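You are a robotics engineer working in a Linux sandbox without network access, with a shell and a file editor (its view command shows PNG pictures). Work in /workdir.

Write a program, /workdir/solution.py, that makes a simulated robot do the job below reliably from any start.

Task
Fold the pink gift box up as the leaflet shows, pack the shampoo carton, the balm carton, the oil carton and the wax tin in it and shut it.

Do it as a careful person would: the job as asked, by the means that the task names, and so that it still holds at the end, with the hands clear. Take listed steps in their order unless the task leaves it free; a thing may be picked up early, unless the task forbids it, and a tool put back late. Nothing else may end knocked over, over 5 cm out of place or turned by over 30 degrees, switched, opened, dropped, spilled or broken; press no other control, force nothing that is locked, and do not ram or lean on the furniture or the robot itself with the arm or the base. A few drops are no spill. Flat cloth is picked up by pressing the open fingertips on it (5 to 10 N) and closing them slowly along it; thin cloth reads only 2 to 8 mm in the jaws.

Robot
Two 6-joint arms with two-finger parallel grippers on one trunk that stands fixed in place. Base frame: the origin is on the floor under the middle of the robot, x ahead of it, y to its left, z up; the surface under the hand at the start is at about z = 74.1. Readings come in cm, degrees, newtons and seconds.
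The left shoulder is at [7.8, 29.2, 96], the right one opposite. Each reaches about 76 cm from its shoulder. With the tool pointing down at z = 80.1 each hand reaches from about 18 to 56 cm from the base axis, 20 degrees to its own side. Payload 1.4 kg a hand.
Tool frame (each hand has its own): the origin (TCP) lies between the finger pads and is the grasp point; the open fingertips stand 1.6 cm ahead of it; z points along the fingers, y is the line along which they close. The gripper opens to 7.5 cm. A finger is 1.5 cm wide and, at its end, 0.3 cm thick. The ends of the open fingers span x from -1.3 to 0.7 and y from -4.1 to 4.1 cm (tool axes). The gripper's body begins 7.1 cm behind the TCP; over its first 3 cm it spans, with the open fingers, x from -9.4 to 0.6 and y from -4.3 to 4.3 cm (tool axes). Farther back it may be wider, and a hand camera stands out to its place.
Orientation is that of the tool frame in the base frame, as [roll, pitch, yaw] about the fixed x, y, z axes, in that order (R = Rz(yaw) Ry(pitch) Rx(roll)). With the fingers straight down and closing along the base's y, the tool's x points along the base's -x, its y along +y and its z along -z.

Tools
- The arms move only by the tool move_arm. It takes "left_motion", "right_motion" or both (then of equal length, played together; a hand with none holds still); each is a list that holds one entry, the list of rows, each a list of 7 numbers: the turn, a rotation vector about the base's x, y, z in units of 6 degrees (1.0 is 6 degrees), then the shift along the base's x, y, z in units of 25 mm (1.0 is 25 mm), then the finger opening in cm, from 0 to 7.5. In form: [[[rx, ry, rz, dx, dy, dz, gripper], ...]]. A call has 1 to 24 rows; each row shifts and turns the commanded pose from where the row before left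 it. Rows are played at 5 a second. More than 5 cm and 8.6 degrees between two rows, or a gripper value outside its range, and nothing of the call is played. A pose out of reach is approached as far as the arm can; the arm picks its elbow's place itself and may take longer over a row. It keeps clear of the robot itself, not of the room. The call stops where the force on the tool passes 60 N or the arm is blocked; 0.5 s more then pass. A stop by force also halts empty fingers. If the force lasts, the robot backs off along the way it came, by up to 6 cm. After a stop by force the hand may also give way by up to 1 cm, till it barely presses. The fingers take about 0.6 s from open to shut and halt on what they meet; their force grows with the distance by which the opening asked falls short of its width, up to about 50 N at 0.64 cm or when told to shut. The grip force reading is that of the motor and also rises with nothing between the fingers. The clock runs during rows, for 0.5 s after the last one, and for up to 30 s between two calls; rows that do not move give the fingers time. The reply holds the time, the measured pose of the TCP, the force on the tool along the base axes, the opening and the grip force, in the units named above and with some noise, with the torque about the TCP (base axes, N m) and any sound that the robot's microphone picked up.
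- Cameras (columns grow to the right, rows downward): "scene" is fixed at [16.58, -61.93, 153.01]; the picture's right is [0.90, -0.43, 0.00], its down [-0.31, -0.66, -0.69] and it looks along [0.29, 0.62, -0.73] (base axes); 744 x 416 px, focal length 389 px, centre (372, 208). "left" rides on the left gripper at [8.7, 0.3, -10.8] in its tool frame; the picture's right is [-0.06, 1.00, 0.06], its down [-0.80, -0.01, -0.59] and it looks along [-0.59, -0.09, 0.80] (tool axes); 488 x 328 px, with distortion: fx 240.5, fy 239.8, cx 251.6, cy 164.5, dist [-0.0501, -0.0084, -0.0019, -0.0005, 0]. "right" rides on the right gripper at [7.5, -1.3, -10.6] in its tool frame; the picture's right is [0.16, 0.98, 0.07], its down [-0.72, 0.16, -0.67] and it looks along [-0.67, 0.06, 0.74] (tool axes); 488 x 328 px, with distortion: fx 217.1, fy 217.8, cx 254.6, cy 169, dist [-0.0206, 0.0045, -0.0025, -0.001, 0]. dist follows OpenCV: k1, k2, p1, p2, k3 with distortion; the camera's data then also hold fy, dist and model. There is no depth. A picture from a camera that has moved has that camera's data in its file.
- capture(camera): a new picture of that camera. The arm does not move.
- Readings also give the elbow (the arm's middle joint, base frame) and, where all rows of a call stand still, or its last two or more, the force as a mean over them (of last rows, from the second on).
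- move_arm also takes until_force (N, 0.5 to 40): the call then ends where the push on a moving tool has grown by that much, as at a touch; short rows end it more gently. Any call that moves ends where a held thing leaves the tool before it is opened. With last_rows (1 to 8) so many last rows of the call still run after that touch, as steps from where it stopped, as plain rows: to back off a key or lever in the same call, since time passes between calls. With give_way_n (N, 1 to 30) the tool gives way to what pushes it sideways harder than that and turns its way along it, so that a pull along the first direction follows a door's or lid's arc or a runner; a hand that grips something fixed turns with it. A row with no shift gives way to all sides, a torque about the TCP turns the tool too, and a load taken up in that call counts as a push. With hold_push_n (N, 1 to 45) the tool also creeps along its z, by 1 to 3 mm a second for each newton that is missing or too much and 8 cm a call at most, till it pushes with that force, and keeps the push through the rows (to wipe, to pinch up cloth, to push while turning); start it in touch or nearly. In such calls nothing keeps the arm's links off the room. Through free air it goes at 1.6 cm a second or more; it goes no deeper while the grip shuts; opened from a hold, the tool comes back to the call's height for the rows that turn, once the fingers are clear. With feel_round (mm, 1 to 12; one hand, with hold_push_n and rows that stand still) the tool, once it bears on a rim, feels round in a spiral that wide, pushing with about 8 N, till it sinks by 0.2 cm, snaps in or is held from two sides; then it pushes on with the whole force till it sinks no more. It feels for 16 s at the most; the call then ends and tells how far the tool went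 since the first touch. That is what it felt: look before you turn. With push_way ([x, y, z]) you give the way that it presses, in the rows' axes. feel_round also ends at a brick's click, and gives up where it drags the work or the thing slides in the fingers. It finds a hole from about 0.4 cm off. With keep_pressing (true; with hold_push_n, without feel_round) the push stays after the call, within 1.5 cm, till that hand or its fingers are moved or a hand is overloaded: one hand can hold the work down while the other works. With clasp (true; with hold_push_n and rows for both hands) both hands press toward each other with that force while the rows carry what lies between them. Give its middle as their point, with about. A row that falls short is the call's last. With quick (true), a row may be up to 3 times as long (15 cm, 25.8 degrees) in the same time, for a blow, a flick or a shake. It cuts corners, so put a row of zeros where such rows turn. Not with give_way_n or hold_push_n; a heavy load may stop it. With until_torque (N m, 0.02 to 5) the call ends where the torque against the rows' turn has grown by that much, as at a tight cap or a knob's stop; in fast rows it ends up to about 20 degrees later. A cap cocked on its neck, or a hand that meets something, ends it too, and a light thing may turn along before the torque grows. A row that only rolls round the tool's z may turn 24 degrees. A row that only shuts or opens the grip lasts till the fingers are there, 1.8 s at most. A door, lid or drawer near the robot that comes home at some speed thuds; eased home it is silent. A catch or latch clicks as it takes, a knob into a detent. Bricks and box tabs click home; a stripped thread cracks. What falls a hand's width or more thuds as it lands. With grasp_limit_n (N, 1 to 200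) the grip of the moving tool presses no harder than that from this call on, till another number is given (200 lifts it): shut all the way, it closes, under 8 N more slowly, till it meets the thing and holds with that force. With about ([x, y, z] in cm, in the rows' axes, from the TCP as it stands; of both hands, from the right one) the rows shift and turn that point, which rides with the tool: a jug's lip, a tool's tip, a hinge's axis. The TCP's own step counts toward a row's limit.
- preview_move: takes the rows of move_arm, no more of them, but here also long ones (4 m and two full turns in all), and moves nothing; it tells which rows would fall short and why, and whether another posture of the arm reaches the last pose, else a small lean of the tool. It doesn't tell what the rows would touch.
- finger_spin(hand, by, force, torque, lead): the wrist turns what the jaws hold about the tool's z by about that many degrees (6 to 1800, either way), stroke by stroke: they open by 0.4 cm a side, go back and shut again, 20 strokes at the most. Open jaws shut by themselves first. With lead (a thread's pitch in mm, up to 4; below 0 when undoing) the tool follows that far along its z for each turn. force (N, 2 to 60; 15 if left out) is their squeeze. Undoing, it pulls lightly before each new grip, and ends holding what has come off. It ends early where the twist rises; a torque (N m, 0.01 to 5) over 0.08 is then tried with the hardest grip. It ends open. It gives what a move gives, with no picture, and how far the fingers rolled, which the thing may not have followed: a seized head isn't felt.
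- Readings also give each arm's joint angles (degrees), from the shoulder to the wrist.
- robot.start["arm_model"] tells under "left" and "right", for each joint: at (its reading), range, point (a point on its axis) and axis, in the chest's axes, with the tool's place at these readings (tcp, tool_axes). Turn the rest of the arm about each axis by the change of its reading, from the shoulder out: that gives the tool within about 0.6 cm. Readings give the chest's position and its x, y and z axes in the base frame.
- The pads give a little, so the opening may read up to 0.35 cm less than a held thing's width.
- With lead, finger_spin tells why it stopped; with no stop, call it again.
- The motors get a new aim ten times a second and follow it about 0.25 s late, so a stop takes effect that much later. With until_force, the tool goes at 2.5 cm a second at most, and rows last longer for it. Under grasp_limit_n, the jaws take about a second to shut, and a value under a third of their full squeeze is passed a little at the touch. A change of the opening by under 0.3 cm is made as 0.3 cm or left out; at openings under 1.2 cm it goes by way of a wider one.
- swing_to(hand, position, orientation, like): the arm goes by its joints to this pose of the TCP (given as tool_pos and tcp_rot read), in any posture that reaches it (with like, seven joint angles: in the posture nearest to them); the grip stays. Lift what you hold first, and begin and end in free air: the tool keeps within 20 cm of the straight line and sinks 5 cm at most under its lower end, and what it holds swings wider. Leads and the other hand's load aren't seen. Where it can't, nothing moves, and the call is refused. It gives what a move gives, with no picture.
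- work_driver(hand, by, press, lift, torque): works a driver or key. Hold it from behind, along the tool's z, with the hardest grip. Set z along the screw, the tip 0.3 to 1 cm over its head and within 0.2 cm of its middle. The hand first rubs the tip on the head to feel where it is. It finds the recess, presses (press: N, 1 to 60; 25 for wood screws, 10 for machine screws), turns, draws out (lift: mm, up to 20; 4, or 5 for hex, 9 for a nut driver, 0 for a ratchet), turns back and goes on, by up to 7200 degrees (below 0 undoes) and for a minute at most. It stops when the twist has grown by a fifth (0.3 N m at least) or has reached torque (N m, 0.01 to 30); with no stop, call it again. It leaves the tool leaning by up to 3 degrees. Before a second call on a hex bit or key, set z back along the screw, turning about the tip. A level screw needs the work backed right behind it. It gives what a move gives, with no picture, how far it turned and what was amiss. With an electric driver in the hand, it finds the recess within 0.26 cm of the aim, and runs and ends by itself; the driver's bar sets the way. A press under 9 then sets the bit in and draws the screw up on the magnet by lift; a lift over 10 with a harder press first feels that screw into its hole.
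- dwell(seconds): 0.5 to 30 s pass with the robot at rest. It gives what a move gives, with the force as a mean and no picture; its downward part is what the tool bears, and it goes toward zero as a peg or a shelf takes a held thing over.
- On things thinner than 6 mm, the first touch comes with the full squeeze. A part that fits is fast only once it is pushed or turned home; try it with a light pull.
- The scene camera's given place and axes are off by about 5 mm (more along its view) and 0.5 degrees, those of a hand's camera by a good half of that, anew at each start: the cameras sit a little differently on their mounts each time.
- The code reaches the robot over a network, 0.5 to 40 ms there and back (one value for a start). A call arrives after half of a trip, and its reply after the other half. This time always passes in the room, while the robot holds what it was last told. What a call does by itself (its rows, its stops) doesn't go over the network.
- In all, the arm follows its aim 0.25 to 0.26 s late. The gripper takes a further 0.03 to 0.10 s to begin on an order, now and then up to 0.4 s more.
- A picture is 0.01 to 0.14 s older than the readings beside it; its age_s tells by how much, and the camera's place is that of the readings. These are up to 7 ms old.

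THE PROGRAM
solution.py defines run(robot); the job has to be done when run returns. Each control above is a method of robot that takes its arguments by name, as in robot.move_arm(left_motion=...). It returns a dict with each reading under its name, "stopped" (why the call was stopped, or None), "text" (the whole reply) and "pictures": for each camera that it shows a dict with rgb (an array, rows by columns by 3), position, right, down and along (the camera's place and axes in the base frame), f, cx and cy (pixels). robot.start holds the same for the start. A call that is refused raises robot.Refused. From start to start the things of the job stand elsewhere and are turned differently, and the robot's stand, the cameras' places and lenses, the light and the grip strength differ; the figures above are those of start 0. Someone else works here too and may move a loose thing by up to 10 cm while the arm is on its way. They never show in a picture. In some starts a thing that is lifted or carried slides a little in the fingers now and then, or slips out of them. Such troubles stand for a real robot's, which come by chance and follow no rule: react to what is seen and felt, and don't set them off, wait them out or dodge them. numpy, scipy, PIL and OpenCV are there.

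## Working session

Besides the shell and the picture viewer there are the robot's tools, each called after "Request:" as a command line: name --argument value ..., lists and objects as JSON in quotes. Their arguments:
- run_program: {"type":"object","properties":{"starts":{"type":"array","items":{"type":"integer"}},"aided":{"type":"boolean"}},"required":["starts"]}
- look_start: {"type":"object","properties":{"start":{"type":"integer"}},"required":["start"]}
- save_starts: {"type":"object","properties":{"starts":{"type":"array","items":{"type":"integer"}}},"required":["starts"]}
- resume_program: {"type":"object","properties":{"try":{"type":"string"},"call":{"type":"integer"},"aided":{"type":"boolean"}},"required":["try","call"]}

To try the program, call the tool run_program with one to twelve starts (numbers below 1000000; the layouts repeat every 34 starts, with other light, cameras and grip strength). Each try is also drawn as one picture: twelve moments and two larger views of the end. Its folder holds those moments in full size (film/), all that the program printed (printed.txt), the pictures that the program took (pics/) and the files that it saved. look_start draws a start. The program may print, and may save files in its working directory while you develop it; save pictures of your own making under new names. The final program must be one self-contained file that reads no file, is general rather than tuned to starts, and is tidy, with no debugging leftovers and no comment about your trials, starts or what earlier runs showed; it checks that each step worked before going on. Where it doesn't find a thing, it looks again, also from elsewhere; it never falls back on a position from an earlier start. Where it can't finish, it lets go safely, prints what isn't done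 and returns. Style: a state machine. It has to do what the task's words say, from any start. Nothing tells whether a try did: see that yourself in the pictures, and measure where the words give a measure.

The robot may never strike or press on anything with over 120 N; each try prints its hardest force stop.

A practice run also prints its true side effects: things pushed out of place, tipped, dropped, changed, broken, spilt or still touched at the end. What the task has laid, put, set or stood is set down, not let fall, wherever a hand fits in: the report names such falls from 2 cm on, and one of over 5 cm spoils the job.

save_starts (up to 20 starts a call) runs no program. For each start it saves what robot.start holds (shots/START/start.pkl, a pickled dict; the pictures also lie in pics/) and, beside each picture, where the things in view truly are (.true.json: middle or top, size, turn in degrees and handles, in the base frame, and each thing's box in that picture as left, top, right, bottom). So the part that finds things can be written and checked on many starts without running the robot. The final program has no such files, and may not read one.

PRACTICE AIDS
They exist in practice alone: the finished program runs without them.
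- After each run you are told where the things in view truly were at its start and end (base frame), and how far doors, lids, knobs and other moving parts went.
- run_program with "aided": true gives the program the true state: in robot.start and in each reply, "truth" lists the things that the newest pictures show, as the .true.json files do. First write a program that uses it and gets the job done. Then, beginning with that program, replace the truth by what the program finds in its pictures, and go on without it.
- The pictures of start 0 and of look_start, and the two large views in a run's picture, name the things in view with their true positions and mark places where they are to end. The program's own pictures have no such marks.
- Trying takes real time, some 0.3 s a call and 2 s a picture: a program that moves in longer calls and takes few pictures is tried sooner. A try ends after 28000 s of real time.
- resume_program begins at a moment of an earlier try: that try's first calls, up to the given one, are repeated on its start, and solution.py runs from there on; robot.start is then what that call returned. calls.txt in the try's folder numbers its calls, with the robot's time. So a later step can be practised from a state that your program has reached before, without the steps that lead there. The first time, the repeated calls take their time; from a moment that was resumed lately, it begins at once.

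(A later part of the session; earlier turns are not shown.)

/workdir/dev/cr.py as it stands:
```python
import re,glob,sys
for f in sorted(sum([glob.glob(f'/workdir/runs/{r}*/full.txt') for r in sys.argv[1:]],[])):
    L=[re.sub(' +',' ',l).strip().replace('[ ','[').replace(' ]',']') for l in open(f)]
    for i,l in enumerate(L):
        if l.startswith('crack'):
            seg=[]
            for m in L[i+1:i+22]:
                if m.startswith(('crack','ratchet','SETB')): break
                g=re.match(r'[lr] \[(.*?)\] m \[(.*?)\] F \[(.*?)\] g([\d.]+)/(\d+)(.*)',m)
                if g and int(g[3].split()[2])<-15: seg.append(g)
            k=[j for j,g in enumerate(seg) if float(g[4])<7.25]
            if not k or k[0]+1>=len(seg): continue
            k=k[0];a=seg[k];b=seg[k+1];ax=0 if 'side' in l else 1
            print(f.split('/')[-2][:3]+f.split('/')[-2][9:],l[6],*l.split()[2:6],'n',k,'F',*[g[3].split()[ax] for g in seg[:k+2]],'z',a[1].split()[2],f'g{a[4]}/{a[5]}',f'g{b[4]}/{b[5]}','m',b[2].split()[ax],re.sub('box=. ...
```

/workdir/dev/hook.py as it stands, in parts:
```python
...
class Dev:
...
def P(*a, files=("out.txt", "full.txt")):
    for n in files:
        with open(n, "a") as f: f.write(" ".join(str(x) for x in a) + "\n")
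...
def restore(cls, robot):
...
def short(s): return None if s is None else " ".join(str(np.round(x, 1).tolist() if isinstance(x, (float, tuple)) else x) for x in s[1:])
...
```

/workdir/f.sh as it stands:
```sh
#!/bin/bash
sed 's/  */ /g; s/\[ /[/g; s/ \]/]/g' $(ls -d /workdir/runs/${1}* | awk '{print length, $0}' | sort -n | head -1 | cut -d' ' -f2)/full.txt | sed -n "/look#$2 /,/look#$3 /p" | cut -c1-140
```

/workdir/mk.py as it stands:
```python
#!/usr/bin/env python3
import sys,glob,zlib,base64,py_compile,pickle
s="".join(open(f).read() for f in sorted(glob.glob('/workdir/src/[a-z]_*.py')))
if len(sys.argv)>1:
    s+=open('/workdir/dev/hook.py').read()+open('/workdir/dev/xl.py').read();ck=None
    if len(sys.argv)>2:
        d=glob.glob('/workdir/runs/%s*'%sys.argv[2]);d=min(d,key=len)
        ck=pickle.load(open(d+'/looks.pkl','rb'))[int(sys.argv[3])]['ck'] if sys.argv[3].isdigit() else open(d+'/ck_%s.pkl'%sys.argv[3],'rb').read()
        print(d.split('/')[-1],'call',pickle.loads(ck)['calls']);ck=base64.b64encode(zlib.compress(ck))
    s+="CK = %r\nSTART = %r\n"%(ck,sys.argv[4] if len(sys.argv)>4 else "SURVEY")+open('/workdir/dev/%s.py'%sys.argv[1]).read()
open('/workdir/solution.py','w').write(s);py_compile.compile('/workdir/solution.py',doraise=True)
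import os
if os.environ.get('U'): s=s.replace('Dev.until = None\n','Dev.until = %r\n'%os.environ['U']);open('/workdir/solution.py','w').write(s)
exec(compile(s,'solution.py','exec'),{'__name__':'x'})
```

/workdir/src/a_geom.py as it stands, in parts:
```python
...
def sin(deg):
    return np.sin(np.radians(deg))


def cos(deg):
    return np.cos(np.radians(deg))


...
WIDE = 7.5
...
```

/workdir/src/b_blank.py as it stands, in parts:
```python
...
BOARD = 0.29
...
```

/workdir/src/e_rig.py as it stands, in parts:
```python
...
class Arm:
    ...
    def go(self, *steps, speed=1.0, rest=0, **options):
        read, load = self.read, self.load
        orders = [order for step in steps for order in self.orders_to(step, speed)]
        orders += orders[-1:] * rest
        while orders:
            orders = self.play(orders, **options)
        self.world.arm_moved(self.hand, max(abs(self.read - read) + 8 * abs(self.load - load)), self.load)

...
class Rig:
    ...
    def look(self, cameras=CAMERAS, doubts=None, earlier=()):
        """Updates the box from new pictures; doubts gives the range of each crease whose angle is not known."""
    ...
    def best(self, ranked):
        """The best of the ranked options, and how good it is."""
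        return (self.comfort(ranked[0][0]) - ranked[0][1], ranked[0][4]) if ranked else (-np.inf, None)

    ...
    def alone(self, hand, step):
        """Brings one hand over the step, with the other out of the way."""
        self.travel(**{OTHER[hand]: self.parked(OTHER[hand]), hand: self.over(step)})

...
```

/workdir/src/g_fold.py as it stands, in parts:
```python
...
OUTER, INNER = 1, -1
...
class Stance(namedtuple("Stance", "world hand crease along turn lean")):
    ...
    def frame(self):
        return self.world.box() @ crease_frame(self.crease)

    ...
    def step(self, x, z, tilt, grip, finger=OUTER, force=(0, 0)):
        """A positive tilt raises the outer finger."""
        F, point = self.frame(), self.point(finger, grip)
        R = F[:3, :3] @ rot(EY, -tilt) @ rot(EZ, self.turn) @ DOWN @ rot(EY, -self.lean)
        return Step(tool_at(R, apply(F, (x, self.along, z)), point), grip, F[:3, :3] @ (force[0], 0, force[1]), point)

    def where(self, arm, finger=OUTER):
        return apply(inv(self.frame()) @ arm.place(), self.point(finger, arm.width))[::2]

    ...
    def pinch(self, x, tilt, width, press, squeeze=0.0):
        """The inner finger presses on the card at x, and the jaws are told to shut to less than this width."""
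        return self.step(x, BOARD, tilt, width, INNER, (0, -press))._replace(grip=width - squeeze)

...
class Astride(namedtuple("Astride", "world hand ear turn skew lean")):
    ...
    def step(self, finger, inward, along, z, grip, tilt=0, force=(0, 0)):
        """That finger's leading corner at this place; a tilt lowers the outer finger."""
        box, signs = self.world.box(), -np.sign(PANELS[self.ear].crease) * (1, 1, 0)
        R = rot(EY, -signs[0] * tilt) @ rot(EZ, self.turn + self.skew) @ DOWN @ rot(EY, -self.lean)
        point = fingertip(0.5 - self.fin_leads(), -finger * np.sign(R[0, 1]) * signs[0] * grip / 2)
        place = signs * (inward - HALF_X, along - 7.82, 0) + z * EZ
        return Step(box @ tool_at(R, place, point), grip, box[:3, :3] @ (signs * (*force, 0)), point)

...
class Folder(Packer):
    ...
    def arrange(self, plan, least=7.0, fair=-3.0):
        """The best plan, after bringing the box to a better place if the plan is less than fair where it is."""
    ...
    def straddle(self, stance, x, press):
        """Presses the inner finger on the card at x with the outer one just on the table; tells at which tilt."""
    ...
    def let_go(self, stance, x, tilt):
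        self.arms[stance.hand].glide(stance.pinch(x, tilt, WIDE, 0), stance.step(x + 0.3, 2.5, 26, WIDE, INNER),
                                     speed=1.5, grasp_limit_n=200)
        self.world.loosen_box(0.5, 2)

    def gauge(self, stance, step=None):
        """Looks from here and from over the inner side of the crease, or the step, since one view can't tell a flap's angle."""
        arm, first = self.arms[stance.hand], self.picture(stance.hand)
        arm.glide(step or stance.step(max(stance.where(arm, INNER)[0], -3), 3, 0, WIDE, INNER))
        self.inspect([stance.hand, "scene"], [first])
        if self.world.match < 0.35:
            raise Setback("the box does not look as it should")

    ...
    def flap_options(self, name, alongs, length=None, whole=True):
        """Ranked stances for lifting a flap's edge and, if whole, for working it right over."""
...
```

Request:
run_program --starts '[0,1,6,9,10,16,22,19]' --aided true

```text
start 0: the program ran to its end; ended at 1415 s after 1014 calls; force stops 0; side effects: none; picture: runs/082_start0/film.png
truly, at the start (base frame, cm): pink gift box middle [38.3, 9.2, 74.3], turned -1.0 degrees; shampoo carton middle [31.4, -34.0, 75.3], turned 80.0 degrees; pink gift box inside top [38.3, 9.3, 74.4], turned -1.0 degrees; balm carton middle [53.5, 40.6, 75.2], turned -16.0 degrees; oil carton middle [43.0, -28.4, 75.3], turned -88.0 degrees; wax tin middle [27.4, 40.7, 75.3], turned -11.0 degrees; pink gift box left front ear middle [26.6, -1.4, 74.3], turned to -0.0 degrees (shut 90.0, open 0.0); pink gift box left back ear middle [27.0, 19.8, 74.3], turned to 0.0 degrees (shut 90.0, open 0.0); pink gift box inner wall middle [38.0, -6.7, 74.3], turned to 0.0 degrees (shut 90.0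, open 0.0); pink gift box wall top middle [38.0, -4.1, 74.3], turned to -0.0 degrees (shut 90.0, open 0.0); pink gift box left side middle [26.7, 9.4, 74.3], turned to 0.0 degrees (shut 90.0, open 0.0); pink gift box back wall middle [38.5, 19.7, 74.3], turned to -0.0 degrees (shut 90.0, open 0.0); pink gift box front wall middle [38.1, -1.4, 74.3], turned to -0.0 degrees (shut 90.0, open 0.0); pink gift box left lid wing middle [28.1, 30.2, 74.3], turned to 0.0 degrees (shut 90.0, open 0.0); pink gift box lid middle [38.6, 29.7, 74.3], turned to 0.0 degrees (shut 90.0, open 0.0); pink gift box right back ear middle [50.0, 19.4, 74.3], turned to 0.0 degrees (shut 90.0, open 0.0)
truly, at the end (base frame, cm): pink gift box wall top middle [36.1, -9.5, 79.1], turned to 78.9 degrees (shut 90.0, open 0.0); pink gift box front wall middle [36.0, -9.8, 76.7], turned to 89.5 degrees (shut 90.0, open 0.0); pink gift box inner wall middle [36.2, -9.1, 76.8], turned to 100.0 degrees (shut 90.0, open 0.0); pink gift box lid flap middle [36.3, -8.7, 77.1], turned to 86.9 degrees (shut 90.0, open 0.0); pink gift box left back ear middle [34.8, 7.4, 76.7], turned to 89.6 degrees (shut 90.0, open 0.0); pink gift box back wall middle [41.2, 5.8, 76.7], turned to 87.3 degrees (shut 90.0, open 0.0); pink gift box left lid wing middle [30.6, 1.0, 77.2], turned to 94.8 degrees (shut 90.0, open 0.0); pink gift box lid middle [38.8, -1.4, 79.0], turned to 92.7 degrees (shut 90.0, open 0.0); pink gift box left side middle [29.8, 0.8, 76.7], turned to 89.2 degrees (shut 90.0, open 0.0); pink gift box right side middle [47.3, -4.9, 76.7], turned to 89.2 degrees (shut 90.0, open 0.0)
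truly, parts that move: pink gift box left front ear turns from 90 (shut) to 0 (open) degrees: -0 at the start, -35.7 to 172 on the way, 89.6 at the end; pink gift box left back ear turns from 90 (shut) to 0 (open) degrees: 0 at the start, -36.2 to 172 on the way, 89.6 at the end; pink gift box inner wall turns from 90 (shut) to 0 (open) degrees: 0 at the start, 0 to 107.2 on the way, 100 at the end; pink gift box wall top turns from 90 (shut) to 0 (open) degrees: -0 at the start, -0.2 to 97.8 on the way, 78.9 at the end; pink gift box left side turns from 90 (shut) to 0 (open) degrees: 0 at the start, 0 to 150.8 on the way, 89.2 at the end; pink gift box back wall turns from 90 (shut) to 0 (open) degrees: -0 at the start, -0.8 to 90.8 on the way, 87.3 at the end; pink gift box front wall turns from 90 (shut) to 0 (open) degrees: -0 at the start, -0.3 to 90.8 on the way, 89.5 at the end; pink gift box left lid wing turns from 90 (shut) to 0 (open) degrees: 0 at the start, 0 to 172 on the way, 94.8 at the end

start 1: the program ran to its end; ended at 863 s after 720 calls; force stops 0; side effects: none; picture: runs/082_start1/film.png
truly, at the start (base frame, cm): pink gift box middle [50.0, -9.0, 74.9], turned -7.0 degrees; shampoo carton middle [46.9, -35.9, 75.9], turned 14.0 degrees; pink gift box inside top [50.0, -8.9, 75.1], turned -7.0 degrees; balm carton middle [45.9, -46.4, 76.0], turned 150.0 degrees; oil carton middle [56.2, 32.2, 75.9], turned -156.0 degrees; wax tin middle [35.9, 27.6, 76.0], turned -88.0 degrees; pink gift box left front ear middle [37.2, -18.3, 74.9], turned to -0.0 degrees (shut 90.0, open 0.0); pink gift box inner wall middle [48.0, -24.8, 74.9], turned to 0.0 degrees (shut 90.0, open 0.0); pink gift box wall top middle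 [48.3, -22.1, 74.9], turned to -0.0 degrees (shut 90.0, open 0.0); pink gift box left side middle [38.5, -7.6, 74.9], turned to 0.0 degrees (shut 90.0, open 0.0); pink gift box front wall middle [48.7, -19.5, 74.9], turned to -0.0 degrees (shut 90.0, open 0.0); pink gift box left back ear middle [39.9, 2.8, 74.9], turned to 0.0 degrees (shut 90.0, open 0.0); pink gift box left lid wing middle [42.1, 13.0, 74.9], turned to 0.0 degrees (shut 90.0, open 0.0); pink gift box right front ear middle [60.1, -21.1, 74.9], turned to -0.0 degrees (shut 90.0, open 0.0); pink gift box back wall middle [51.3, 1.4, 74.9], turned to -0.0 degrees (shut 90.0, open 0.0); pink gift box lid middle [52.5, 11.3, 74.9], turned to 0.0 degrees (shut 90.0, open 0.0)
truly, at the end (base frame, cm): pink gift box middle [44.9, -7.7, 75.0], turned -9.0 degrees; shampoo carton middle [46.9, -35.9, 75.9], turned 14.0 degrees; pink gift box inside top [44.9, -7.5, 75.1], turned -9.0 degrees; balm carton middle [45.9, -46.4, 76.0], turned 150.0 degrees; oil carton middle [56.2, 32.2, 75.9], turned -156.0 degrees; wax tin middle [35.9, 27.6, 76.0], turned -88.0 degrees; pink gift box left front ear middle [33.4, -16.6, 77.2], turned to -4.4 degrees (shut 90.0, open 0.0); pink gift box left lid wing middle [37.9, 14.6, 75.0], turned to 0.1 degrees (shut 90.0, open 0.0); pink gift box left back ear middle [36.9, 4.3, 77.2], turned to -4.4 degrees (shut 90.0, open 0.0); pink gift box wall top middle [42.7, -20.7, 74.9], turned to 0.0 degrees (shut 90.0, open 0.0); pink gift box inner wall middle [42.2, -23.3, 75.0], turned to 0.0 degrees (shut 90.0, open 0.0); pink gift box front wall middle [43.1, -18.0, 75.0], turned to -0.0 degrees (shut 90.0, open 0.0); pink gift box lid middle [48.2, 12.6, 74.9], turned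 to 0.0 degrees (shut 90.0, open 0.0); pink gift box left side middle [35.4, -6.1, 77.3], turned to 78.2 degrees (shut 90.0, open 0.0); pink gift box back wall middle [46.6, 2.7, 75.0], turned to -0.0 degrees (shut 90.0, open 0.0); pink gift box lid flap middle [49.8, 22.0, 75.0], turned to 0.0 degrees (shut 90.0, open 0.0)
truly, parts that move: pink gift box left front ear turns from 90 (shut) to 0 (open) degrees: -0 at the start, -4.4 to -0 on the way, -4.4 at the end; pink gift box inner wall turns from 90 (shut) to 0 (open) degrees: 0 at the start, 0 to 0 on the way, 0 at the end; pink gift box wall top turns from 90 (shut) to 0 (open) degrees: -0 at the start, -0 to -0 on the way, 0 at the end; pink gift box left side turns from 90 (shut) to 0 (open) degrees: 0 at the start, 0 to 135.1 on the way, 78.2 at the end; pink gift box front wall turns from 90 (shut) to 0 (open) degrees: -0 at the start, -0 to 0.2 on the way, -0 at the end; pink gift box left back ear turns from 90 (shut) to 0 (open) degrees: 0 at the start, -4.4 to 0 on the way, -4.4 at the end; pink gift box left lid wing turns from 90 (shut) to 0 (open) degrees: 0 at the start, 0 to 0.1 on the way, 0.1 at the end; pink gift box right front ear turns from 90 (shut) to 0 (open) degrees: -0 at the start, -0 to 0.1 on the way, -0 at the end

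start 6: the program ran to its end; ended at 2437 s after 1903 calls; force stops 0; side effects: none; picture: runs/082_start6/film.png
truly, at the start (base frame, cm): pink gift box middle [50.7, 5.0, 74.1], turned 0.0 degrees; shampoo carton middle [42.9, 43.4, 75.0], turned 44.0 degrees; pink gift box inside top [50.7, 5.2, 74.3], turned 0.0 degrees; balm carton middle [38.0, -36.3, 75.1], turned -124.0 degrees; oil carton middle [59.1, -35.0, 75.1], turned 164.0 degrees; wax tin middle [32.5, -5.3, 75.1], turned -33.0 degrees; pink gift box left back ear middle [39.2, 15.5, 74.1], turned to 0.0 degrees (shut 90.0, open 0.0); pink gift box left side middle [39.2, 5.0, 74.1], turned to 0.0 degrees (shut 90.0, open 0.0); pink gift box left lid wing middle [40.2, 25.8, 74.1], turned to 0.0 degrees (shut 90.0, open 0.0); pink gift box back wall middle [50.7, 15.6, 74.1], turned to -0.0 degrees (shut 90.0, open 0.0); pink gift box left front ear middle [39.2, -5.7, 74.1], turned to -0.0 degrees (shut 90.0, open 0.0); pink gift box lid middle [50.7, 25.6, 74.1], turned to 0.0 degrees (shut 90.0, open 0.0); pink gift box inner wall middle [50.7, -10.8, 74.1], turned to 0.0 degrees (shut 90.0, open 0.0); pink gift box front wall middle [50.7, -5.5, 74.1], turned to -0.0 degrees (shut 90.0, open 0.0); pink gift box wall top middle [50.7, -8.2, 74.1], turned to -0.0 degrees (shut 90.0, open 0.0); pink gift box lid flap middle [50.6, 35.1, 74.1], turned to 0.0 degrees (shut 90.0, open 0.0)
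truly, at the end (base frame, cm): pink gift box middle [44.4, -0.5, 74.1], turned 14.0 degrees; shampoo carton middle [42.9, 43.4, 75.0], turned 44.0 degrees; pink gift box inside top [44.3, -0.3, 74.3], turned 14.0 degrees; balm carton middle [38.0, -36.3, 75.1], turned -124.0 degrees; oil carton middle [59.1, -35.0, 75.1], turned 164.0 degrees; wax tin middle [46.4, -41.1, 75.1], turned -125.0 degrees; pink gift box right back ear middle [53.0, 12.4, 74.1], turned to 0.3 degrees (shut 90.0, open 0.0); pink gift box right side middle [55.6, 2.3, 74.1], turned to 0.0 degrees (shut 90.0, open 0.0); pink gift box back wall middle [41.9, 9.8, 74.1], turned to 0.0 degrees (shut 90.0, open 0.0); pink gift box right lid wing middle [49.6, 22.3, 74.1], turned to 0.1 degrees (shut 90.0, open 0.0); pink gift box right front ear middle [58.1, -8.1, 74.1], turned to 0.3 degrees (shut 90.0, open 0.0); pink gift box lid middle [39.5, 19.5, 74.1], turned to -0.0 degrees (shut 90.0, open 0.0); pink gift box front wall middle [46.9, -10.7, 74.1], turned to 0.3 degrees (shut 90.0, open 0.0); pink gift box left back ear middle [32.4, 7.3, 76.4], turned to -8.5 degrees (shut 90.0, open 0.0); pink gift box left side middle [35.3, -2.7, 76.5], turned to 84.0 degrees (shut 90.0, open 0.0); pink gift box wall top middle [47.5, -13.3, 74.1], turned to -0.0 degrees (shut 90.0, open 0.0)
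truly, parts that move: pink gift box left back ear turns from 90 (shut) to 0 (open) degrees: 0 at the start, -25.2 to 0.3 on the way, -8.5 at the end; pink gift box left side turns from 90 (shut) to 0 (open) degrees: 0 at the start, 0 to 144.9 on the way, 84 at the end; pink gift box left lid wing turns from 90 (shut) to 0 (open) degrees: 0 at the start, 0 to 0.1 on the way, 0.1 at the end; pink gift box back wall turns from 90 (shut) to 0 (open) degrees: -0 at the start, -0.7 to 0.2 on the way, 0 at the end; pink gift box left front ear turns from 90 (shut) to 0 (open) degrees: -0 at the start, -25.2 to 0.1 on the way, -8.5 at the end; pink gift box lid turns from 90 (shut) to 0 (open) degrees: 0 at the start, -0.2 to 0.2 on the way, -0 at the end; pink gift box inner wall turns from 90 (shut) to 0 (open) degrees: 0 at the start, 0 to 0 on the way, -0 at the end; pink gift box front wall turns from 90 (shut) to 0 (open) degrees: -0 at the start, -0 to 0.3 on the way, 0.3 at the end

start 9: the program ran to its end; ended at 1216 s after 959 calls; force stops 0; side effects: none; picture: runs/082_start9/film.png
truly, at the start (base frame, cm): pink gift box middle [49.7, -18.2, 73.7], turned 14.0 degrees; shampoo carton middle [53.4, -48.6, 74.6], turned -161.0 degrees; pink gift box inside top [49.7, -18.0, 73.9], turned 14.0 degrees; balm carton middle [37.5, -41.7, 74.7], turned 120.0 degrees; oil carton middle [52.2, 34.4, 74.7], turned -68.0 degrees; wax tin middle [42.3, 24.9, 74.6], turned -5.0 degrees; pink gift box left lid wing middle [34.5, -0.6, 73.7], turned to 0.0 degrees (shut 90.0, open 0.0); pink gift box left side middle [38.6, -21.0, 73.7], turned to 0.0 degrees (shut 90.0, open 0.0); pink gift box lid flap middle [42.4, 11.0, 73.7], turned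 to 0.0 degrees (shut 90.0, open 0.0); pink gift box left back ear middle [36.0, -10.9, 73.7], turned to 0.0 degrees (shut 90.0, open 0.0); pink gift box left front ear middle [41.2, -31.4, 73.7], turned to -0.0 degrees (shut 90.0, open 0.0); pink gift box lid middle [44.7, 1.7, 73.7], turned to 0.0 degrees (shut 90.0, open 0.0); pink gift box front wall middle [52.3, -28.4, 73.7], turned to -0.0 degrees (shut 90.0, open 0.0); pink gift box back wall middle [47.2, -8.0, 73.7], turned to -0.0 degrees (shut 90.0, open 0.0); pink gift box wall top middle [52.9, -31.0, 73.7], turned to -0.0 degrees (shut 90.0, open 0.0); pink gift box inner wall middle [53.6, -33.6, 73.7], turned to 0.0 degrees (shut 90.0, open 0.0)
truly, at the end (base frame, cm): pink gift box middle [45.9, -16.5, 73.7], turned 20.0 degrees; shampoo carton middle [53.4, -48.6, 74.6], turned -161.0 degrees; pink gift box inside top [45.8, -16.3, 73.9], turned 20.0 degrees; balm carton middle [37.5, -41.7, 74.7], turned 120.0 degrees; oil carton middle [52.2, 34.4, 74.7], turned -68.0 degrees; wax tin middle [42.3, 24.9, 74.6], turned -5.0 degrees; pink gift box left front ear middle [41.3, -29.6, 76.1], turned to 4.8 degrees (shut 90.0, open 0.0); pink gift box lid middle [38.8, 2.8, 73.7], turned to 0.0 degrees (shut 90.0, open 0.0); pink gift box left side middle [37.4, -19.6, 76.1], turned to 93.1 degrees (shut 90.0, open 0.0); pink gift box lid flap middle [35.5, 11.7, 73.7], turned to 0.0 degrees (shut 90.0, open 0.0); pink gift box right lid wing middle [48.5, 6.7, 73.7], turned to 0.3 degrees (shut 90.0, open 0.0); pink gift box front wall middle [49.5, -26.4, 73.7], turned to -0.7 degrees (shut 90.0, open 0.0); pink gift box left lid wing middle [28.8, -0.6, 73.7], turned to 0.1 degrees (shut 90.0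, open 0.0); pink gift box wall top middle [50.4, -28.9, 73.7], turned to 1.2 degrees (shut 90.0, open 0.0); pink gift box back wall middle [42.2, -6.6, 73.7], turned to 0.1 degrees (shut 90.0, open 0.0); pink gift box inner wall middle [51.3, -31.4, 73.8], turned to 1.3 degrees (shut 90.0, open 0.0)
truly, parts that move: pink gift box left lid wing turns from 90 (shut) to 0 (open) degrees: 0 at the start, 0 to 0.1 on the way, 0.1 at the end; pink gift box left side turns from 90 (shut) to 0 (open) degrees: 0 at the start, 0 to 162.3 on the way, 93.1 at the end; pink gift box lid flap turns from 90 (shut) to 0 (open) degrees: 0 at the start, 0 to 0 on the way, 0 at the end; pink gift box left back ear turns from 90 (shut) to 0 (open) degrees: 0 at the start, -77.7 to 0 on the way, -39.5 at the end; pink gift box left front ear turns from 90 (shut) to 0 (open) degrees: -0 at the start, -77.3 to 36 on the way, 4.8 at the end; pink gift box lid turns from 90 (shut) to 0 (open) degrees: 0 at the start, -0.1 to 0.2 on the way, 0 at the end; pink gift box front wall turns from 90 (shut) to 0 (open) degrees: -0 at the start, -9.9 to 0.5 on the way, -0.7 at the end; pink gift box back wall turns from 90 (shut) to 0 (open) degrees: -0 at the start, -0.9 to 2.8 on the way, 0.1 at the end

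start 10: the program ran to its end; ended at 1356 s after 967 calls; force stops 1, the hardest at 60 N; side effects: none; picture: runs/082_start10/film.png
truly, at the start (base frame, cm): pink gift box middle [49.1, -3.3, 74.3], turned -25.0 degrees; shampoo carton middle [59.8, 34.5, 75.3], turned 145.0 degrees; pink gift box inside top [49.2, -3.1, 74.4], turned -25.0 degrees; balm carton middle [49.3, -42.1, 75.3], turned 165.0 degrees; oil carton middle [42.2, -31.2, 75.3], turned -137.0 degrees; wax tin middle [33.8, 32.2, 75.2], turned -25.0 degrees; pink gift box inner wall middle [42.4, -17.6, 74.3], turned to 0.0 degrees (shut 90.0, open 0.0); pink gift box wall top middle [43.5, -15.2, 74.3], turned to -0.0 degrees (shut 90.0, open 0.0); pink gift box left front ear middle [34.1, -8.1, 74.3], turned to -0.0 degrees (shut 90.0, open 0.0); pink gift box front wall middle [44.6, -12.8, 74.3], turned to -0.0 degrees (shut 90.0, open 0.0); pink gift box left side middle [38.7, 1.6, 74.3], turned to 0.0 degrees (shut 90.0, open 0.0); pink gift box left back ear middle [43.1, 11.1, 74.3], turned to 0.0 degrees (shut 90.0, open 0.0); pink gift box right front ear middle [54.9, -17.9, 74.3], turned to -0.0 degrees (shut 90.0, open 0.0); pink gift box left lid wing middle [48.4, 20.1, 74.3], turned to 0.0 degrees (shut 90.0, open 0.0); pink gift box back wall middle [53.6, 6.3, 74.3], turned to -0.0 degrees (shut 90.0, open 0.0); pink gift box right side middle [59.5, -8.2, 74.3], turned to 0.0 degrees (shut 90.0, open 0.0)
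truly, at the end (base frame, cm): pink gift box wall top middle [42.7, -16.0, 79.0], turned to 85.3 degrees (shut 90.0, open 0.0); pink gift box front wall middle [42.7, -16.4, 76.7], turned to 89.4 degrees (shut 90.0, open 0.0); pink gift box inner wall middle [42.8, -15.7, 76.7], turned to 93.9 degrees (shut 90.0, open 0.0); pink gift box left side middle [34.3, -7.4, 76.7], turned to 90.1 degrees (shut 90.0, open 0.0); pink gift box left lid wing middle [34.9, -7.0, 76.9], turned to 94.8 degrees (shut 90.0, open 0.0); pink gift box lid middle [43.4, -7.5, 78.7], turned to 95.0 degrees (shut 90.0, open 0.0); pink gift box right side middle [52.5, -9.0, 76.7], turned to 89.6 degrees (shut 90.0, open 0.0); pink gift box back wall middle [44.1, 0.0, 76.7], turned to 87.5 degrees (shut 90.0, open 0.0)
truly, parts that move: pink gift box inner wall turns from 90 (shut) to 0 (open) degrees: 0 at the start, 0 to 109 on the way, 93.9 at the end; pink gift box wall top turns from 90 (shut) to 0 (open) degrees: -0 at the start, -0.1 to 104.4 on the way, 85.3 at the end; pink gift box left front ear turns from 90 (shut) to 0 (open) degrees: -0 at the start, -30.7 to 172 on the way, 89.6 at the end; pink gift box front wall turns from 90 (shut) to 0 (open) degrees: -0 at the start, -0.1 to 90.6 on the way, 89.4 at the end; pink gift box left side turns from 90 (shut) to 0 (open) degrees: 0 at the start, 0 to 149.7 on the way, 90.1 at the end; pink gift box left back ear turns from 90 (shut) to 0 (open) degrees: 0 at the start, -31.1 to 172 on the way, 89.4 at the end; pink gift box right front ear turns from 90 (shut) to 0 (open) degrees: -0 at the start, -26.1 to 172 on the way, 89.6 at the end; pink gift box left lid wing turns from 90 (shut) to 0 (open) degrees: 0 at the start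, 0 to 172 on the way, 94.8 at the end

start 16: the program ran to its end; ended at 1531 s after 1093 calls; force stops 0; side effects: none; picture: runs/082_start16/film.png
truly, at the start (base frame, cm): pink gift box middle [52.4, -5.9, 74.6], turned 18.0 degrees; shampoo carton middle [46.8, -35.2, 75.6], turned 17.0 degrees; pink gift box inside top [52.4, -5.8, 74.7], turned 18.0 degrees; balm carton middle [53.8, -45.6, 75.6], turned -113.0 degrees; oil carton middle [38.8, 28.0, 75.5], turned -119.0 degrees; wax tin middle [40.5, 41.3, 75.5], turned 147.0 degrees; pink gift box left lid wing middle [36.1, 10.8, 74.6], turned to 0.0 degrees (shut 90.0, open 0.0); pink gift box left front ear middle [44.7, -19.6, 74.6], turned to -0.0 degrees (shut 90.0, open 0.0); pink gift box left side middle [41.5, -9.4, 74.6], turned to 0.0 degrees (shut 90.0, open 0.0); pink gift box left back ear middle [38.3, 0.6, 74.6], turned to 0.0 degrees (shut 90.0, open 0.0); pink gift box lid middle [46.2, 13.6, 74.6], turned to 0.0 degrees (shut 90.0, open 0.0); pink gift box lid flap middle [43.3, 22.7, 74.6], turned to 0.0 degrees (shut 90.0, open 0.0); pink gift box back wall middle [49.3, 4.1, 74.6], turned to -0.0 degrees (shut 90.0, open 0.0); pink gift box front wall middle [55.6, -16.0, 74.6], turned to -0.0 degrees (shut 90.0, open 0.0); pink gift box wall top middle [56.4, -18.5, 74.6], turned to -0.0 degrees (shut 90.0, open 0.0); pink gift box inner wall middle [57.2, -21.0, 74.6], turned to 0.0 degrees (shut 90.0, open 0.0)
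truly, at the end (base frame, cm): pink gift box wall top middle [51.1, -16.2, 79.3], turned to 86.4 degrees (shut 90.0, open 0.0); pink gift box left side middle [40.2, -10.8, 77.0], turned to 89.7 degrees (shut 90.0, open 0.0); pink gift box left lid wing middle [40.8, -10.2, 77.3], turned to 95.6 degrees (shut 90.0, open 0.0); pink gift box front wall middle [51.1, -16.5, 77.0], turned to 89.4 degrees (shut 90.0, open 0.0); pink gift box inner wall middle [51.0, -15.8, 77.0], turned to 92.7 degrees (shut 90.0, open 0.0); pink gift box lid flap middle [50.8, -15.4, 77.0], turned to 85.6 degrees (shut 90.0, open 0.0); pink gift box lid middle [49.0, -7.9, 79.1], turned to 94.0 degrees (shut 90.0, open 0.0); pink gift box back wall middle [47.1, -0.5, 77.0], turned to 87.4 degrees (shut 90.0, open 0.0); pink gift box right side middle [58.0, -6.3, 77.0], turned to 89.5 degrees (shut 90.0, open 0.0)
truly, parts that move: pink gift box left lid wing turns from 90 (shut) to 0 (open) degrees: 0 at the start, 0 to 172 on the way, 95.6 at the end; pink gift box left front ear turns from 90 (shut) to 0 (open) degrees: -0 at the start, -31.5 to 172 on the way, 89.6 at the end; pink gift box left side turns from 90 (shut) to 0 (open) degrees: 0 at the start, 0 to 149.9 on the way, 89.7 at the end; pink gift box left back ear turns from 90 (shut) to 0 (open) degrees: 0 at the start, -31.8 to 172 on the way, 89.4 at the end; pink gift box lid turns from 90 (shut) to 0 (open) degrees: 0 at the start, -0.3 to 94 on the way, 94 at the end; pink gift box lid flap turns from 90 (shut) to 0 (open) degrees: 0 at the start, 0 to 113.8 on the way, 85.6 at the end; pink gift box back wall turns from 90 (shut) to 0 (open) degrees: -0 at the start, -0.2 to 90.6 on the way, 87.4 at the end;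 pink gift box front wall turns from 90 (shut) to 0 (open) degrees: -0 at the start, -0.6 to 90.6 on the way, 89.4 at the end

start 22: the program ran to its end; ended at 1540 s after 1130 calls; force stops 0; side effects: none; picture: runs/082_start22/film.png
truly, at the start (base frame, cm): pink gift box middle [44.0, 9.3, 73.6], turned 171.0 degrees; shampoo carton middle [48.3, 35.1, 74.5], turned -117.0 degrees; pink gift box inside top [44.0, 9.2, 73.8], turned 171.0 degrees; balm carton middle [55.4, -33.6, 74.6], turned -74.0 degrees; oil carton middle [41.0, -29.2, 74.5], turned -90.0 degrees; wax tin middle [35.9, 39.0, 74.6], turned 158.0 degrees; pink gift box right lid wing middle [30.4, -9.7, 73.6], turned to 0.0 degrees (shut 90.0, open 0.0); pink gift box right back ear middle [31.0, 0.7, 73.6], turned to 0.0 degrees (shut 90.0, open 0.0); pink gift box right front ear middle [34.2, 21.7, 73.6], turned to -0.0 degrees (shut 90.0, open 0.0); pink gift box right side middle [32.6, 11.1, 73.6], turned to -0.0 degrees (shut 90.0, open 0.0); pink gift box lid middle [40.9, -11.0, 73.6], turned to -0.0 degrees (shut 90.0, open 0.0); pink gift box back wall middle [42.4, -1.1, 73.6], turned to -0.0 degrees (shut 90.0, open 0.0); pink gift box lid flap middle [39.4, -20.4, 73.6], turned to 0.0 degrees (shut 90.0, open 0.0); pink gift box front wall middle [45.6, 19.7, 73.6], turned to -0.0 degrees (shut 90.0, open 0.0); pink gift box wall top middle [46.0, 22.4, 73.6], turned to -0.0 degrees (shut 90.0, open 0.0); pink gift box inner wall middle [46.4, 25.0, 73.6], turned to -0.0 degrees (shut 90.0, open 0.0)
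truly, at the end (base frame, cm): pink gift box middle [40.1, 5.0, 73.6], turned -178.0 degrees; shampoo carton middle [48.3, 35.1, 74.5], turned -117.0 degrees; pink gift box inside top [40.1, 4.8, 73.8], turned -178.0 degrees; balm carton middle [55.4, -33.6, 74.6], turned -74.0 degrees; oil carton middle [41.5, -31.3, 74.5], turned -90.0 degrees; wax tin middle [35.9, 39.0, 74.6], turned 158.0 degrees; pink gift box right back ear middle [33.6, -2.8, 76.3], turned to 95.0 degrees (shut 90.0, open 0.0); pink gift box inner wall middle [39.8, 14.7, 79.4], turned to 69.7 degrees (shut 90.0, open 0.0); pink gift box wall top middle [39.8, 16.3, 77.5], turned to 19.6 degrees (shut 90.0, open 0.0); pink gift box back wall middle [40.4, -5.6, 73.6], turned to -0.0 degrees (shut 90.0, open 0.0); pink gift box left back ear middle [46.9, -2.4, 76.0], turned to 96.4 degrees (shut 90.0, open 0.0); pink gift box lid middle [40.7, -15.6, 73.6], turned to 0.0 degrees (shut 90.0, open 0.0); pink gift box front wall middle [39.8, 14.6, 75.4], turned to 49.7 degrees (shut 90.0, open 0.0); pink gift box right lid wing middle [30.3, -16.2, 73.6], turned to -0.0 degrees (shut 90.0, open 0.0); pink gift box left front ear middle [46.2, 12.9, 76.0], turned to 90.8 degrees (shut 90.0, open 0.0); pink gift box right side middle [30.7, 4.7, 76.0], turned to 83.3 degrees (shut 90.0, open 0.0)
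truly, parts that move: pink gift box right lid wing turns from 90 (shut) to 0 (open) degrees: 0 at the start, 0 to 0 on the way, -0 at the end; pink gift box right back ear turns from 90 (shut) to 0 (open) degrees: 0 at the start, -32.4 to 172 on the way, 95 at the end; pink gift box right front ear turns from 90 (shut) to 0 (open) degrees: -0 at the start, -32 to 172 on the way, 90.4 at the end; pink gift box right side turns from 90 (shut) to 0 (open) degrees: -0 at the start, -0 to 149.7 on the way, 83.3 at the end; pink gift box lid turns from 90 (shut) to 0 (open) degrees: -0 at the start, -0.2 to 0.1 on the way, 0 at the end; pink gift box back wall turns from 90 (shut) to 0 (open) degrees: -0 at the start, -0.3 to 0.6 on the way, -0 at the end; pink gift box lid flap turns from 90 (shut) to 0 (open) degrees: 0 at the start, 0 to 0 on the way, 0 at the end; pink gift box front wall turns from 90 (shut) to 0 (open) degrees: -0 at the start, -0.1 to 88.3 on the way, 49.7 at the end

start 19: the program ran to its end; ended at 1148 s after 767 calls; force stops 0; side effects: none; picture: runs/082_start19/film.png
truly, at the start (base frame, cm): pink gift box middle [43.0, 1.0, 74.4], turned -37.0 degrees; shampoo carton middle [45.0, -36.3, 75.4], turned 166.0 degrees; pink gift box inside top [43.1, 1.1, 74.6], turned -37.0 degrees; balm carton middle [32.2, -47.1, 75.4], turned -175.0 degrees; oil carton middle [36.0, 44.5, 75.5], turned -77.0 degrees; wax tin middle [39.8, 29.9, 75.3], turned 157.0 degrees; pink gift box inner wall middle [33.4, -11.6, 74.4], turned to 0.0 degrees (shut 90.0, open 0.0); pink gift box wall top middle [35.0, -9.5, 74.4], turned to -0.0 degrees (shut 90.0, open 0.0); pink gift box right front ear middle [45.6, -14.6, 74.4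], turned to -0.0 degrees (shut 90.0, open 0.0); pink gift box front wall middle [36.6, -7.4, 74.4], turned to -0.0 degrees (shut 90.0, open 0.0); pink gift box left side middle [33.9, 8.0, 74.4], turned to 0.0 degrees (shut 90.0, open 0.0); pink gift box left back ear middle [40.3, 16.3, 74.4], turned to 0.0 degrees (shut 90.0, open 0.0); pink gift box left front ear middle [27.4, -0.6, 74.4], turned to -0.0 degrees (shut 90.0, open 0.0); pink gift box right side middle [52.2, -6.0, 74.4], turned to 0.0 degrees (shut 90.0, open 0.0); pink gift box back wall middle [49.4, 9.3, 74.4], turned to -0.0 degrees (shut 90.0, open 0.0); pink gift box left lid wing middle [47.3, 23.9, 74.4], turned to 0.0 degrees (shut 90.0, open 0.0)
truly, at the end (base frame, cm): pink gift box middle [41.6, -16.9, 74.4], turned -6.0 degrees; shampoo carton middle [45.2, -38.0, 75.4], turned 169.0 degrees; pink gift box inside top [41.6, -16.8, 74.6], turned -6.0 degrees; balm carton middle [32.2, -47.1, 75.4], turned -175.0 degrees; oil carton middle [36.0, 44.5, 75.5], turned -77.0 degrees; wax tin middle [39.8, 29.9, 75.3], turned 157.0 degrees; pink gift box inner wall middle [39.9, -32.5, 75.4], turned to 23.6 degrees (shut 90.0, open 0.0); pink gift box left front ear middle [34.3, -23.9, 77.1], turned to 91.6 degrees (shut 90.0, open 0.0); pink gift box wall top middle [40.2, -30.1, 74.4], turned to 0.8 degrees (shut 90.0, open 0.0); pink gift box front wall middle [40.5, -27.4, 74.4], turned to -0.0 degrees (shut 90.0, open 0.0); pink gift box right front ear middle [47.0, -25.4, 76.9], turned to 89.5 degrees (shut 90.0, open 0.0); pink gift box left lid wing middle [33.4, 4.9, 74.4], turned to 0.0 degrees (shut 90.0, open 0.0); pink gift box lid middle [43.8, 3.5, 74.4], turned to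 -0.0 degrees (shut 90.0, open 0.0); pink gift box left back ear middle [35.7, -8.5, 77.0], turned to 91.9 degrees (shut 90.0, open 0.0); pink gift box lid flap middle [44.8, 13.0, 74.4], turned to 0.0 degrees (shut 90.0, open 0.0); pink gift box back wall middle [42.7, -6.5, 74.4], turned to 0.0 degrees (shut 90.0, open 0.0)
truly, parts that move: pink gift box inner wall turns from 90 (shut) to 0 (open) degrees: 0 at the start, 0 to 53.4 on the way, 23.6 at the end; pink gift box wall top turns from 90 (shut) to 0 (open) degrees: -0 at the start, -3.9 to 14.2 on the way, 0.8 at the end; pink gift box right front ear turns from 90 (shut) to 0 (open) degrees: -0 at the start, -30 to 172 on the way, 89.5 at the end; pink gift box front wall turns from 90 (shut) to 0 (open) degrees: -0 at the start, -0.1 to 0.7 on the way, -0 at the end; pink gift box left side turns from 90 (shut) to 0 (open) degrees: 0 at the start, 0 to 148.5 on the way, 84.4 at the end; pink gift box left back ear turns from 90 (shut) to 0 (open) degrees: 0 at the start, -27.7 to 172 on the way, 91.9 at the end; pink gift box left front ear turns from 90 (shut) to 0 (open) degrees: -0 at the start, -27.5 to 172 on the way, 91.6 at the end; pink gift box right side turns from 90 (shut) to 0 (open) degrees: 0 at the start, 0 to 149.4 on the way, 88.5 at the end
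```

```bash
cd /workdir && cat > dev/sum.py <<'EOF'
import sys,re,glob
ds=sorted(glob.glob('/workdir/runs/*'));run=sys.argv[1] if len(sys.argv)>1 else ds[-1].split('/')[-1][:3]
for d in sorted(glob.glob(f'/workdir/runs/{run}*')):
    print('#####',d.split('/')[-1],end=' ');lk=''
    for l in open(d+'/full.txt'):
        l=re.sub(' +',' ',l).strip().replace('[ ','[');w=l.split()
        if not w: continue
        if w[0].startswith('look#'): lk=w[0][4:]
        elif w[0]=='CK': print(w[1].replace('fold_','')+lk,end=' ')
        elif w[0]=='SETBACK': print('\n   !!'+lk,l[8:].split('[')[0][:60],end=' ')
        elif w[0]=='>>' and 'click' not in l: print('>>'+lk,l[3:75],end=' ')
        elif w[0] in('END','Traceback','File') or 'Error' in w[0]: print('\n'+l[:190],end=' ')
    print()
EOF
python3 dev/sum.py
```

```text
##### 082_start0 survey#1 side#10 side#25 ears#50 front#56 raise_back#70 tucks#90 pack#107 shut#115 clear_up#116 
END call 1014 t=1414 fe-=90 be-=90 inner=100 rim=79 s-=89 back=87 front=90 w-=95 lid=93 be+=96 s+=89 flap=87 fe+=90 w+=95 box=38.5,-2.1,-18,t0 
##### 082_start1 survey#1 side#11 side#16 
   !!#34 an ear does not stay in fold_ears  
   !!#52 an ear does not stay in fold_ears  
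   !!#70 an ear does not stay in fold_ears  
   !!#88 an ear does not stay in fold_ears  
   !!#106 an ear does not stay in fold_ears  
END call 720 t=863 fe-=-4 s-=78 be-=-4 box=44.9,-7.7,-9,t0 
##### 082_start10 survey#1 side#10 >>#15 stopped in row 1 (right hand): the force on the tool passed its limit at 
   !!#15 the right arm was stopped play  side#23 ears#45 
   !!#49 the front wall did not come up curl_front  front#57 raise_back#65 tucks#82 pack#98 shut#108 clear_up#109 
END call 967 t=1356 inner=94 rim=85 fe-=90 front=89 s-=90 be-=89 fe+=90 w-=95 back=88 s+=90 lid=95 be+=92 flap=85 w+=95 box=43.4,-8.2,-5,t0 
##### 082_start16 survey#1 side#12 side#25 ears#49 >>#54 stopped in row 4 (right hand): the held thing left the tool; the command >>#54 stopped in row 3 (right hand): the held thing left the tool; the command front#55 raise_back#60 tucks#78 
   !!#80 the fingers do not pass the balm carton pick  
   !!#83 the fingers do not pass the balm carton pick  >>#86 stopped in row 5 (right hand): the held thing left the tool; the command 
   !!#86 the right arm was stopped play  
   !!#89 the fingers do not pass the balm carton pick  pack#110 shut#121 clear_up#122 
END call 1093 t=1531 w-=96 fe-=90 s-=90 be-=89 lid=94 flap=86 back=87 front=89 rim=86 inner=93 w+=95 be+=92 s+=90 fe+=90 box=49.1,-8.5,14,t0 
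##### 082_start19 survey#1 side#11 side#22 ears#47 
   !!#55 the front wall did not come up curl_front  
   !!#61 the front wall did not come up curl_front  
   !!#67 the front wall did not come up curl_front  
   !!#73 the front wall did not come up curl_front  
   !!#77 the front wall did not come up curl_front  
   !!#81 the front wall did not come up curl_front  
END call 767 t=1148 inner=24 rim=1 fe+=90 s-=84 be-=92 fe-=92 s+=88 be+=92 box=41.6,-16.9,-6,t0 
##### 082_start22 survey#1 side#11 
   !!#40 the box does not look as it should gauge  side#61 ears#89 
   !!#93 the front wall did not come up curl_front  
   !!#100 the front wall did not roll over seat_front  
   !!#104 the front wall did not roll over seat_front  
   !!#108 the front wall did not roll over seat_front  
   !!#112 the front wall did not roll over seat_front  >>#116 stopped in row 10 (left hand): the held thing left the tool; the command 
   !!#116 the front wall did not roll over seat_front  
END call 1130 t=1540 be+=95 fe+=90 s+=83 front=50 rim=20 inner=70 s-=89 be-=96 fe-=91 box=40.1,5.0,-178,t0 
##### 082_start6 survey#1 
   !!#30 the side does not stay up crease  
   !!#60 the side does not stay up crease  >>#71 stopped in row 16 (left hand): the held thing left the tool; the command 
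   !!#72 the box has crept away crease  side#85 
   !!#116 the side does not stay up crease  
   !!#147 the side does not stay up crease  
   !!#180 the side does not stay up crease  
   !!#211 the side does not stay up crease  
   !!#244 the side does not stay up crease  
END call 1903 t=2437 be-=-8 s-=84 fe-=-8 box=44.4,-0.5,14,t0 
##### 082_start9 survey#1 side#17 side#30 
   !!#55 an ear does not stay in fold_ears  
   !!#81 an ear does not stay in fold_ears  
   !!#99 an ear does not stay in fold_ears  
   !!#117 an ear does not stay in fold_ears  
   !!#135 an ear does not stay in fold_ears  
END call 959 t=1216 s-=93 be-=-40 fe-=5 front=-1 rim=1 inner=1 be+=95 s+=87 fe+=90 box=45.9,-16.5,20,t0 
```

```bash
cd /workdir && echo S1; ./f.sh 082_start1 11 17 | grep "look\|crack\|ratch\|drag" | cut -c1-110; echo S9; ./f.sh 082_start9 4 34 | grep "look.*:" | cut -d']' -f2 | tr '\n' ';'; echo; echo S6; python3 dev/cr.py 082_start6 | awk 'NR<7 || NR%12==0'; echo S22;  python3 dev/cr.py 082_start22 | head -20 | cut -c1-90
```

```text
S1
 look#11 c129 lrs 0.74 [-0.5 0. -0.1 -0.8] fe-:-1/-1 s-:72/72 be-:0/-1
 look#12 c132 rs 0.70 [-0.5 0. -0.1 -0.8] 
 look#13 c142 lrs 0.71 [-0.6 -0. -0.2 -0.4] 
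 look#14 c146 lrs 0.78 [-0.6 -0. -0.2 -0.3] 
 ratchet right side- 3 -90 19 4.7 172
 look#15 c158 rs 0.58 [-0.7 -0. -0.2 -0.5] fe-:1/-4 s-:99/76 be-:-1/-4
 look#16 c162 lrs 0.72 [-0.7 0. -0.2 -0.5] fe-:-3/-4 s-:76/76 be-:-5/-4
 drag [45.3 -8. -10.]
 look#17 c165 rs 0.78 [-0.6 0. -0.2 -0.5] 
S9
 s-:12/11; s-:24/22; s-:34/32; s-:39/37; s-:61/61; s-:83/84 be-:-18/-20 fe-:-20/-19; s-:93/93 be-:-40/-40 fe-:-39/-40; s-:93/93 be-:-41/-40 fe-:-40/-40; s+:7/12; s+:16/19; s+:27/30; s+:39/42; s+:65/66; be+:-21/-23 s+:83/84 fe+:-24/-23; be+:-38/-40 s+:92/93 fe+:-39/-39; be+:-38/-40 s+:92/93 fe+:-39/-39;
S6
0826 l side- -6 -90 -12 n 0 F -7 -4 z -0.1 g7.2/0 g7.3/0 m -0.3 
0826 l side- -6 -90 -12 n 2 F -9 -2 -3 4 z -0.2 g6.7/4 g5.4/0 m 0.3 
0826 l side- -6 -90 -12 n 2 F -7 -3 -3 2 z -0.2 g6.6/4 g5.6/0 m 0.3 
0826 l side- -6 -90 -12 n 2 F -5 -1 -2 4 z -0.2 g6.7/5 g5.6/0 m 0.2 
0826 l side- -6 -90 -12 n 3 F -7 -5 -2 -3 4 z -0.2 g6.7/4 g5.5/0 m 0.3 
0826 l side- -6 -90 -12 n 3 F -5 -4 -2 -1 4 z -0.2 g6.7/6 g5.5/0 m 0.2 
0826 l side- -6 -90 -12 n 2 F -6 -4 -2 6 z -0.2 g6.7/4 g5.6/0 m 0.3 
0826 l side- -6 -90 -12 n 2 F -7 -3 -3 2 z -0.2 g6.7/5 g5.5/0 m 0.4 
0826 l side+ 3 -90 19 n 2 F 7 0 0 -2 z 0.4 g6.8/10 g5.6/0 m -0.4 
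0826 l side+ 6 -90 19 n 2 F 6 1 0 -1 z 0.3 g6.7/6 g5.2/0 m -0.6 
0826 l side+ 6 -90 19 n 2 F 10 3 0 -2 z 0.3 g6.7/4 g5.5/0 m -0.5 
0826 l side+ 6 -90 19 n 2 F 7 3 2 -5 z 0.3 g6.7/4 g5.6/0 m -0.5 
0826 l side+ 6 -90 19 n 2 F 7 0 -1 -4 z 0.4 g6.7/4 g5.3/0 m -0.6 
0826 l side+ 6 -90 19 n 2 F 5 1 -1 -4 z 0.4 g6.7/9 g5.6/0 m -0.4 
S22
08222 l side+ 0 90 -3 n 1 F -1 -2 -6 z 0.1 g7.0/21 g5.6/10 m -0.6  s+=36
08222 l side- 6 -90 19 n 5 F -4 -5 -6 -5 -4 -3 3 z 0.2 g6.8/8 g5.2/0 m 2. 
08222 l side- 6 -90 19 n 7 F -8 -6 -8 -8 -6 -6 -4 -2 2 z 0.2 g6.8/10 g5.5/0 m 2.5 
08222 l side- 6 -90 19 n 7 F -10 -6 -5 -6 -7 -6 -6 -3 2 z 0.2 g6.7/9 g5.5/0 m 2.5 
08222 l side- 6 -90 19 n 7 F -10 -4 -6 -7 -6 -4 -6 -3 2 z 0.2 g6.8/11 g5.5/0 m 2.4 
08222 l side- 6 -90 19 n 7 F -8 -7 -6 -6 -6 -5 -5 -3 1 z 0.2 g6.8/9 g5.5/0 m 2.5 
08222 l side- 6 -90 19 n 7 F -8 -7 -5 -6 -6 -7 -5 -3 1 z 0.3 g6.7/3 g5.5/0 m 2.6 
08222 l side- 6 -90 19 n 7 F -7 -6 -5 -6 -7 -6 -6 -3 1 z 0.3 g6.8/8 g5.5/0 m 2.4 
08222 l side- 6 -90 19 n 7 F -9 -6 -6 -8 -6 -6 -6 -3 2 z 0.3 g6.8/11 g5.5/0 m 2.6 
08222 l side- 6 -90 19 n 7 F -5 -6 -5 -6 -7 -5 -6 -4 2 z 0.4 g6.7/7 g5.5/0 m 2.5 
08222 l side- 6 -90 19 n 7 F -11 -5 -6 -5 -5 -7 -5 -3 1 z 0.5 g6.8/10 g5.5/0 m 2.7 
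08222 l side- 6 -90 19 n 7 F -5 -7 -6 -6 -8 -6 -8 -3 1 z 0.4 g6.8/8 g5.5/0 m 2.7 
08222 l side- 6 -90 19 n 7 F -5 -7 -5 -7 -7 -7 -7 -5 1 z 0.4 g6.6/1 g5.2/0 m 2.7 
08222 l side- 6 -90 19 n 7 F -6 -7 -6 -5 -9 -7 -7 -5 1 z 0.5 g6.5/0 g5.4/0 m 2.7 
08222 l side- 6 -90 19 n 11 F -1 0 0 -1 -8 -7 -8 -5 -5 -6 -6 -6 0 z 0.6 g6.5/0 g5.4/0 m 4.
08222 l side- 0 -90 4 n 2 F -9 1 0 2 z 0.6 g7.0/20 g5.7/13 m 1.1  s-=34
08222 l side- 0 -90 4 n 2 F -9 -2 0 2 z 0.6 g6.9/18 g5.6/7 m 1.4  s-=45 
08222 l side- 0 -90 4 n 2 F -8 0 0 3 z 0.6 g6.7/7 g5.5/0 m 1.7  s-=52
08222 l side- 0 -90 4 n 2 F -8 0 -1 2 z 0.6 g6.8/8 g5.5/0 m 1.8  s-=59
08222 l side- 0 -90 4 n 1 F -3 -2 1 z 0.6 g6.7/7 g5.5/0 m 1.5  s-=61
```

```bash
cd /workdir && ./f.sh 082_start6 1 8 | grep -v "^ [lr] " | head -12; cat > dev/x3.py <<'EOF'
def main(robot):
    Dev.cheat = False; Dev.verbose = 0; Dev.maxfails = 0; Dev.until = None; Dev.keep = False
    job = restore(Job, robot); W = job.world
    stance, = job.arrange(lambda: job.best(job.flap_options("side-", (0, -3, 3, -6, 6)))); P(short(stance))
    arm = job.arms[stance.hand]; length = 4.74
    job.alone(stance.hand, stance.step(-2.3, 0, 0, WIDE, INNER)); job.look()
    Dev.verbose = -1
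    def say(*a): P(*a, "g%.2f/%.0f" % (arm.width, arm.squeeze), "F%.0f" % (arm.force @ stance.frame()[:3, 0]), "x%.2f" % stance.where(arm, INNER)[0], "a%.1f" % Dev.ang["side-"], end)
    end = ""
    for press, ff in ((28, 0.15), (42, 0.2)):
        level = job.straddle(stance, length - 7.05, press); say("level", level)
        def pinched(tilt, more=0.0):
            width = np.interp(tilt, (level, 12, 26), (6.6, 5.6, 5.4))
            x = np.sqrt(length ** 2 - (width * sin(max(tilt + 2, 0))) ** 2) - width * cos(tilt)
            return stance.step(x, BOARD, tilt, width + more, INNER, (-ff * press, -press))
        arm.go(stance.pinch(length - 7.05, level, 7.2, press, 0.6), rest=1); say("pinch")
        for tilt in np.arange(level, 10, 1.2):
            arm.go(pinched(tilt)); say("%.1f" % tilt)
        job.let_go(stance, -2, 10); job.gauge(stance)
EOF
./mk.py x3 082_start6 2
```

```text
 look#1 c24 lrs 0.62 [0. 0.9 -0.2 1.4] 
CK survey c24 t=32 box=50.7,5.0,0,t0
 cpu 5
== fold_side
 look#2 c28 lrs 0.66 [0.1 0.8 -0.1 1.4] 
 crack left side- -6 -90 -12 4.7 26
 look#3 c30 l 0.48 [0.1 0.8 -0.1 1.4] 
 look#4 c42 ls 0.61 [-0. 0.8 -0.1 1.2] s-:0/0
 crack left side- -6 -90 -12 4.7 26
 look#5 c44 l 0.47 [0. 0.7 -0.1 1.2] 
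 look#6 c58 ls 0.62 [-0. 0.8 -0.1 1.3] s-:2/0
 crack left side- -6 -90 -12 4.7 26
082_start6 call 28
```

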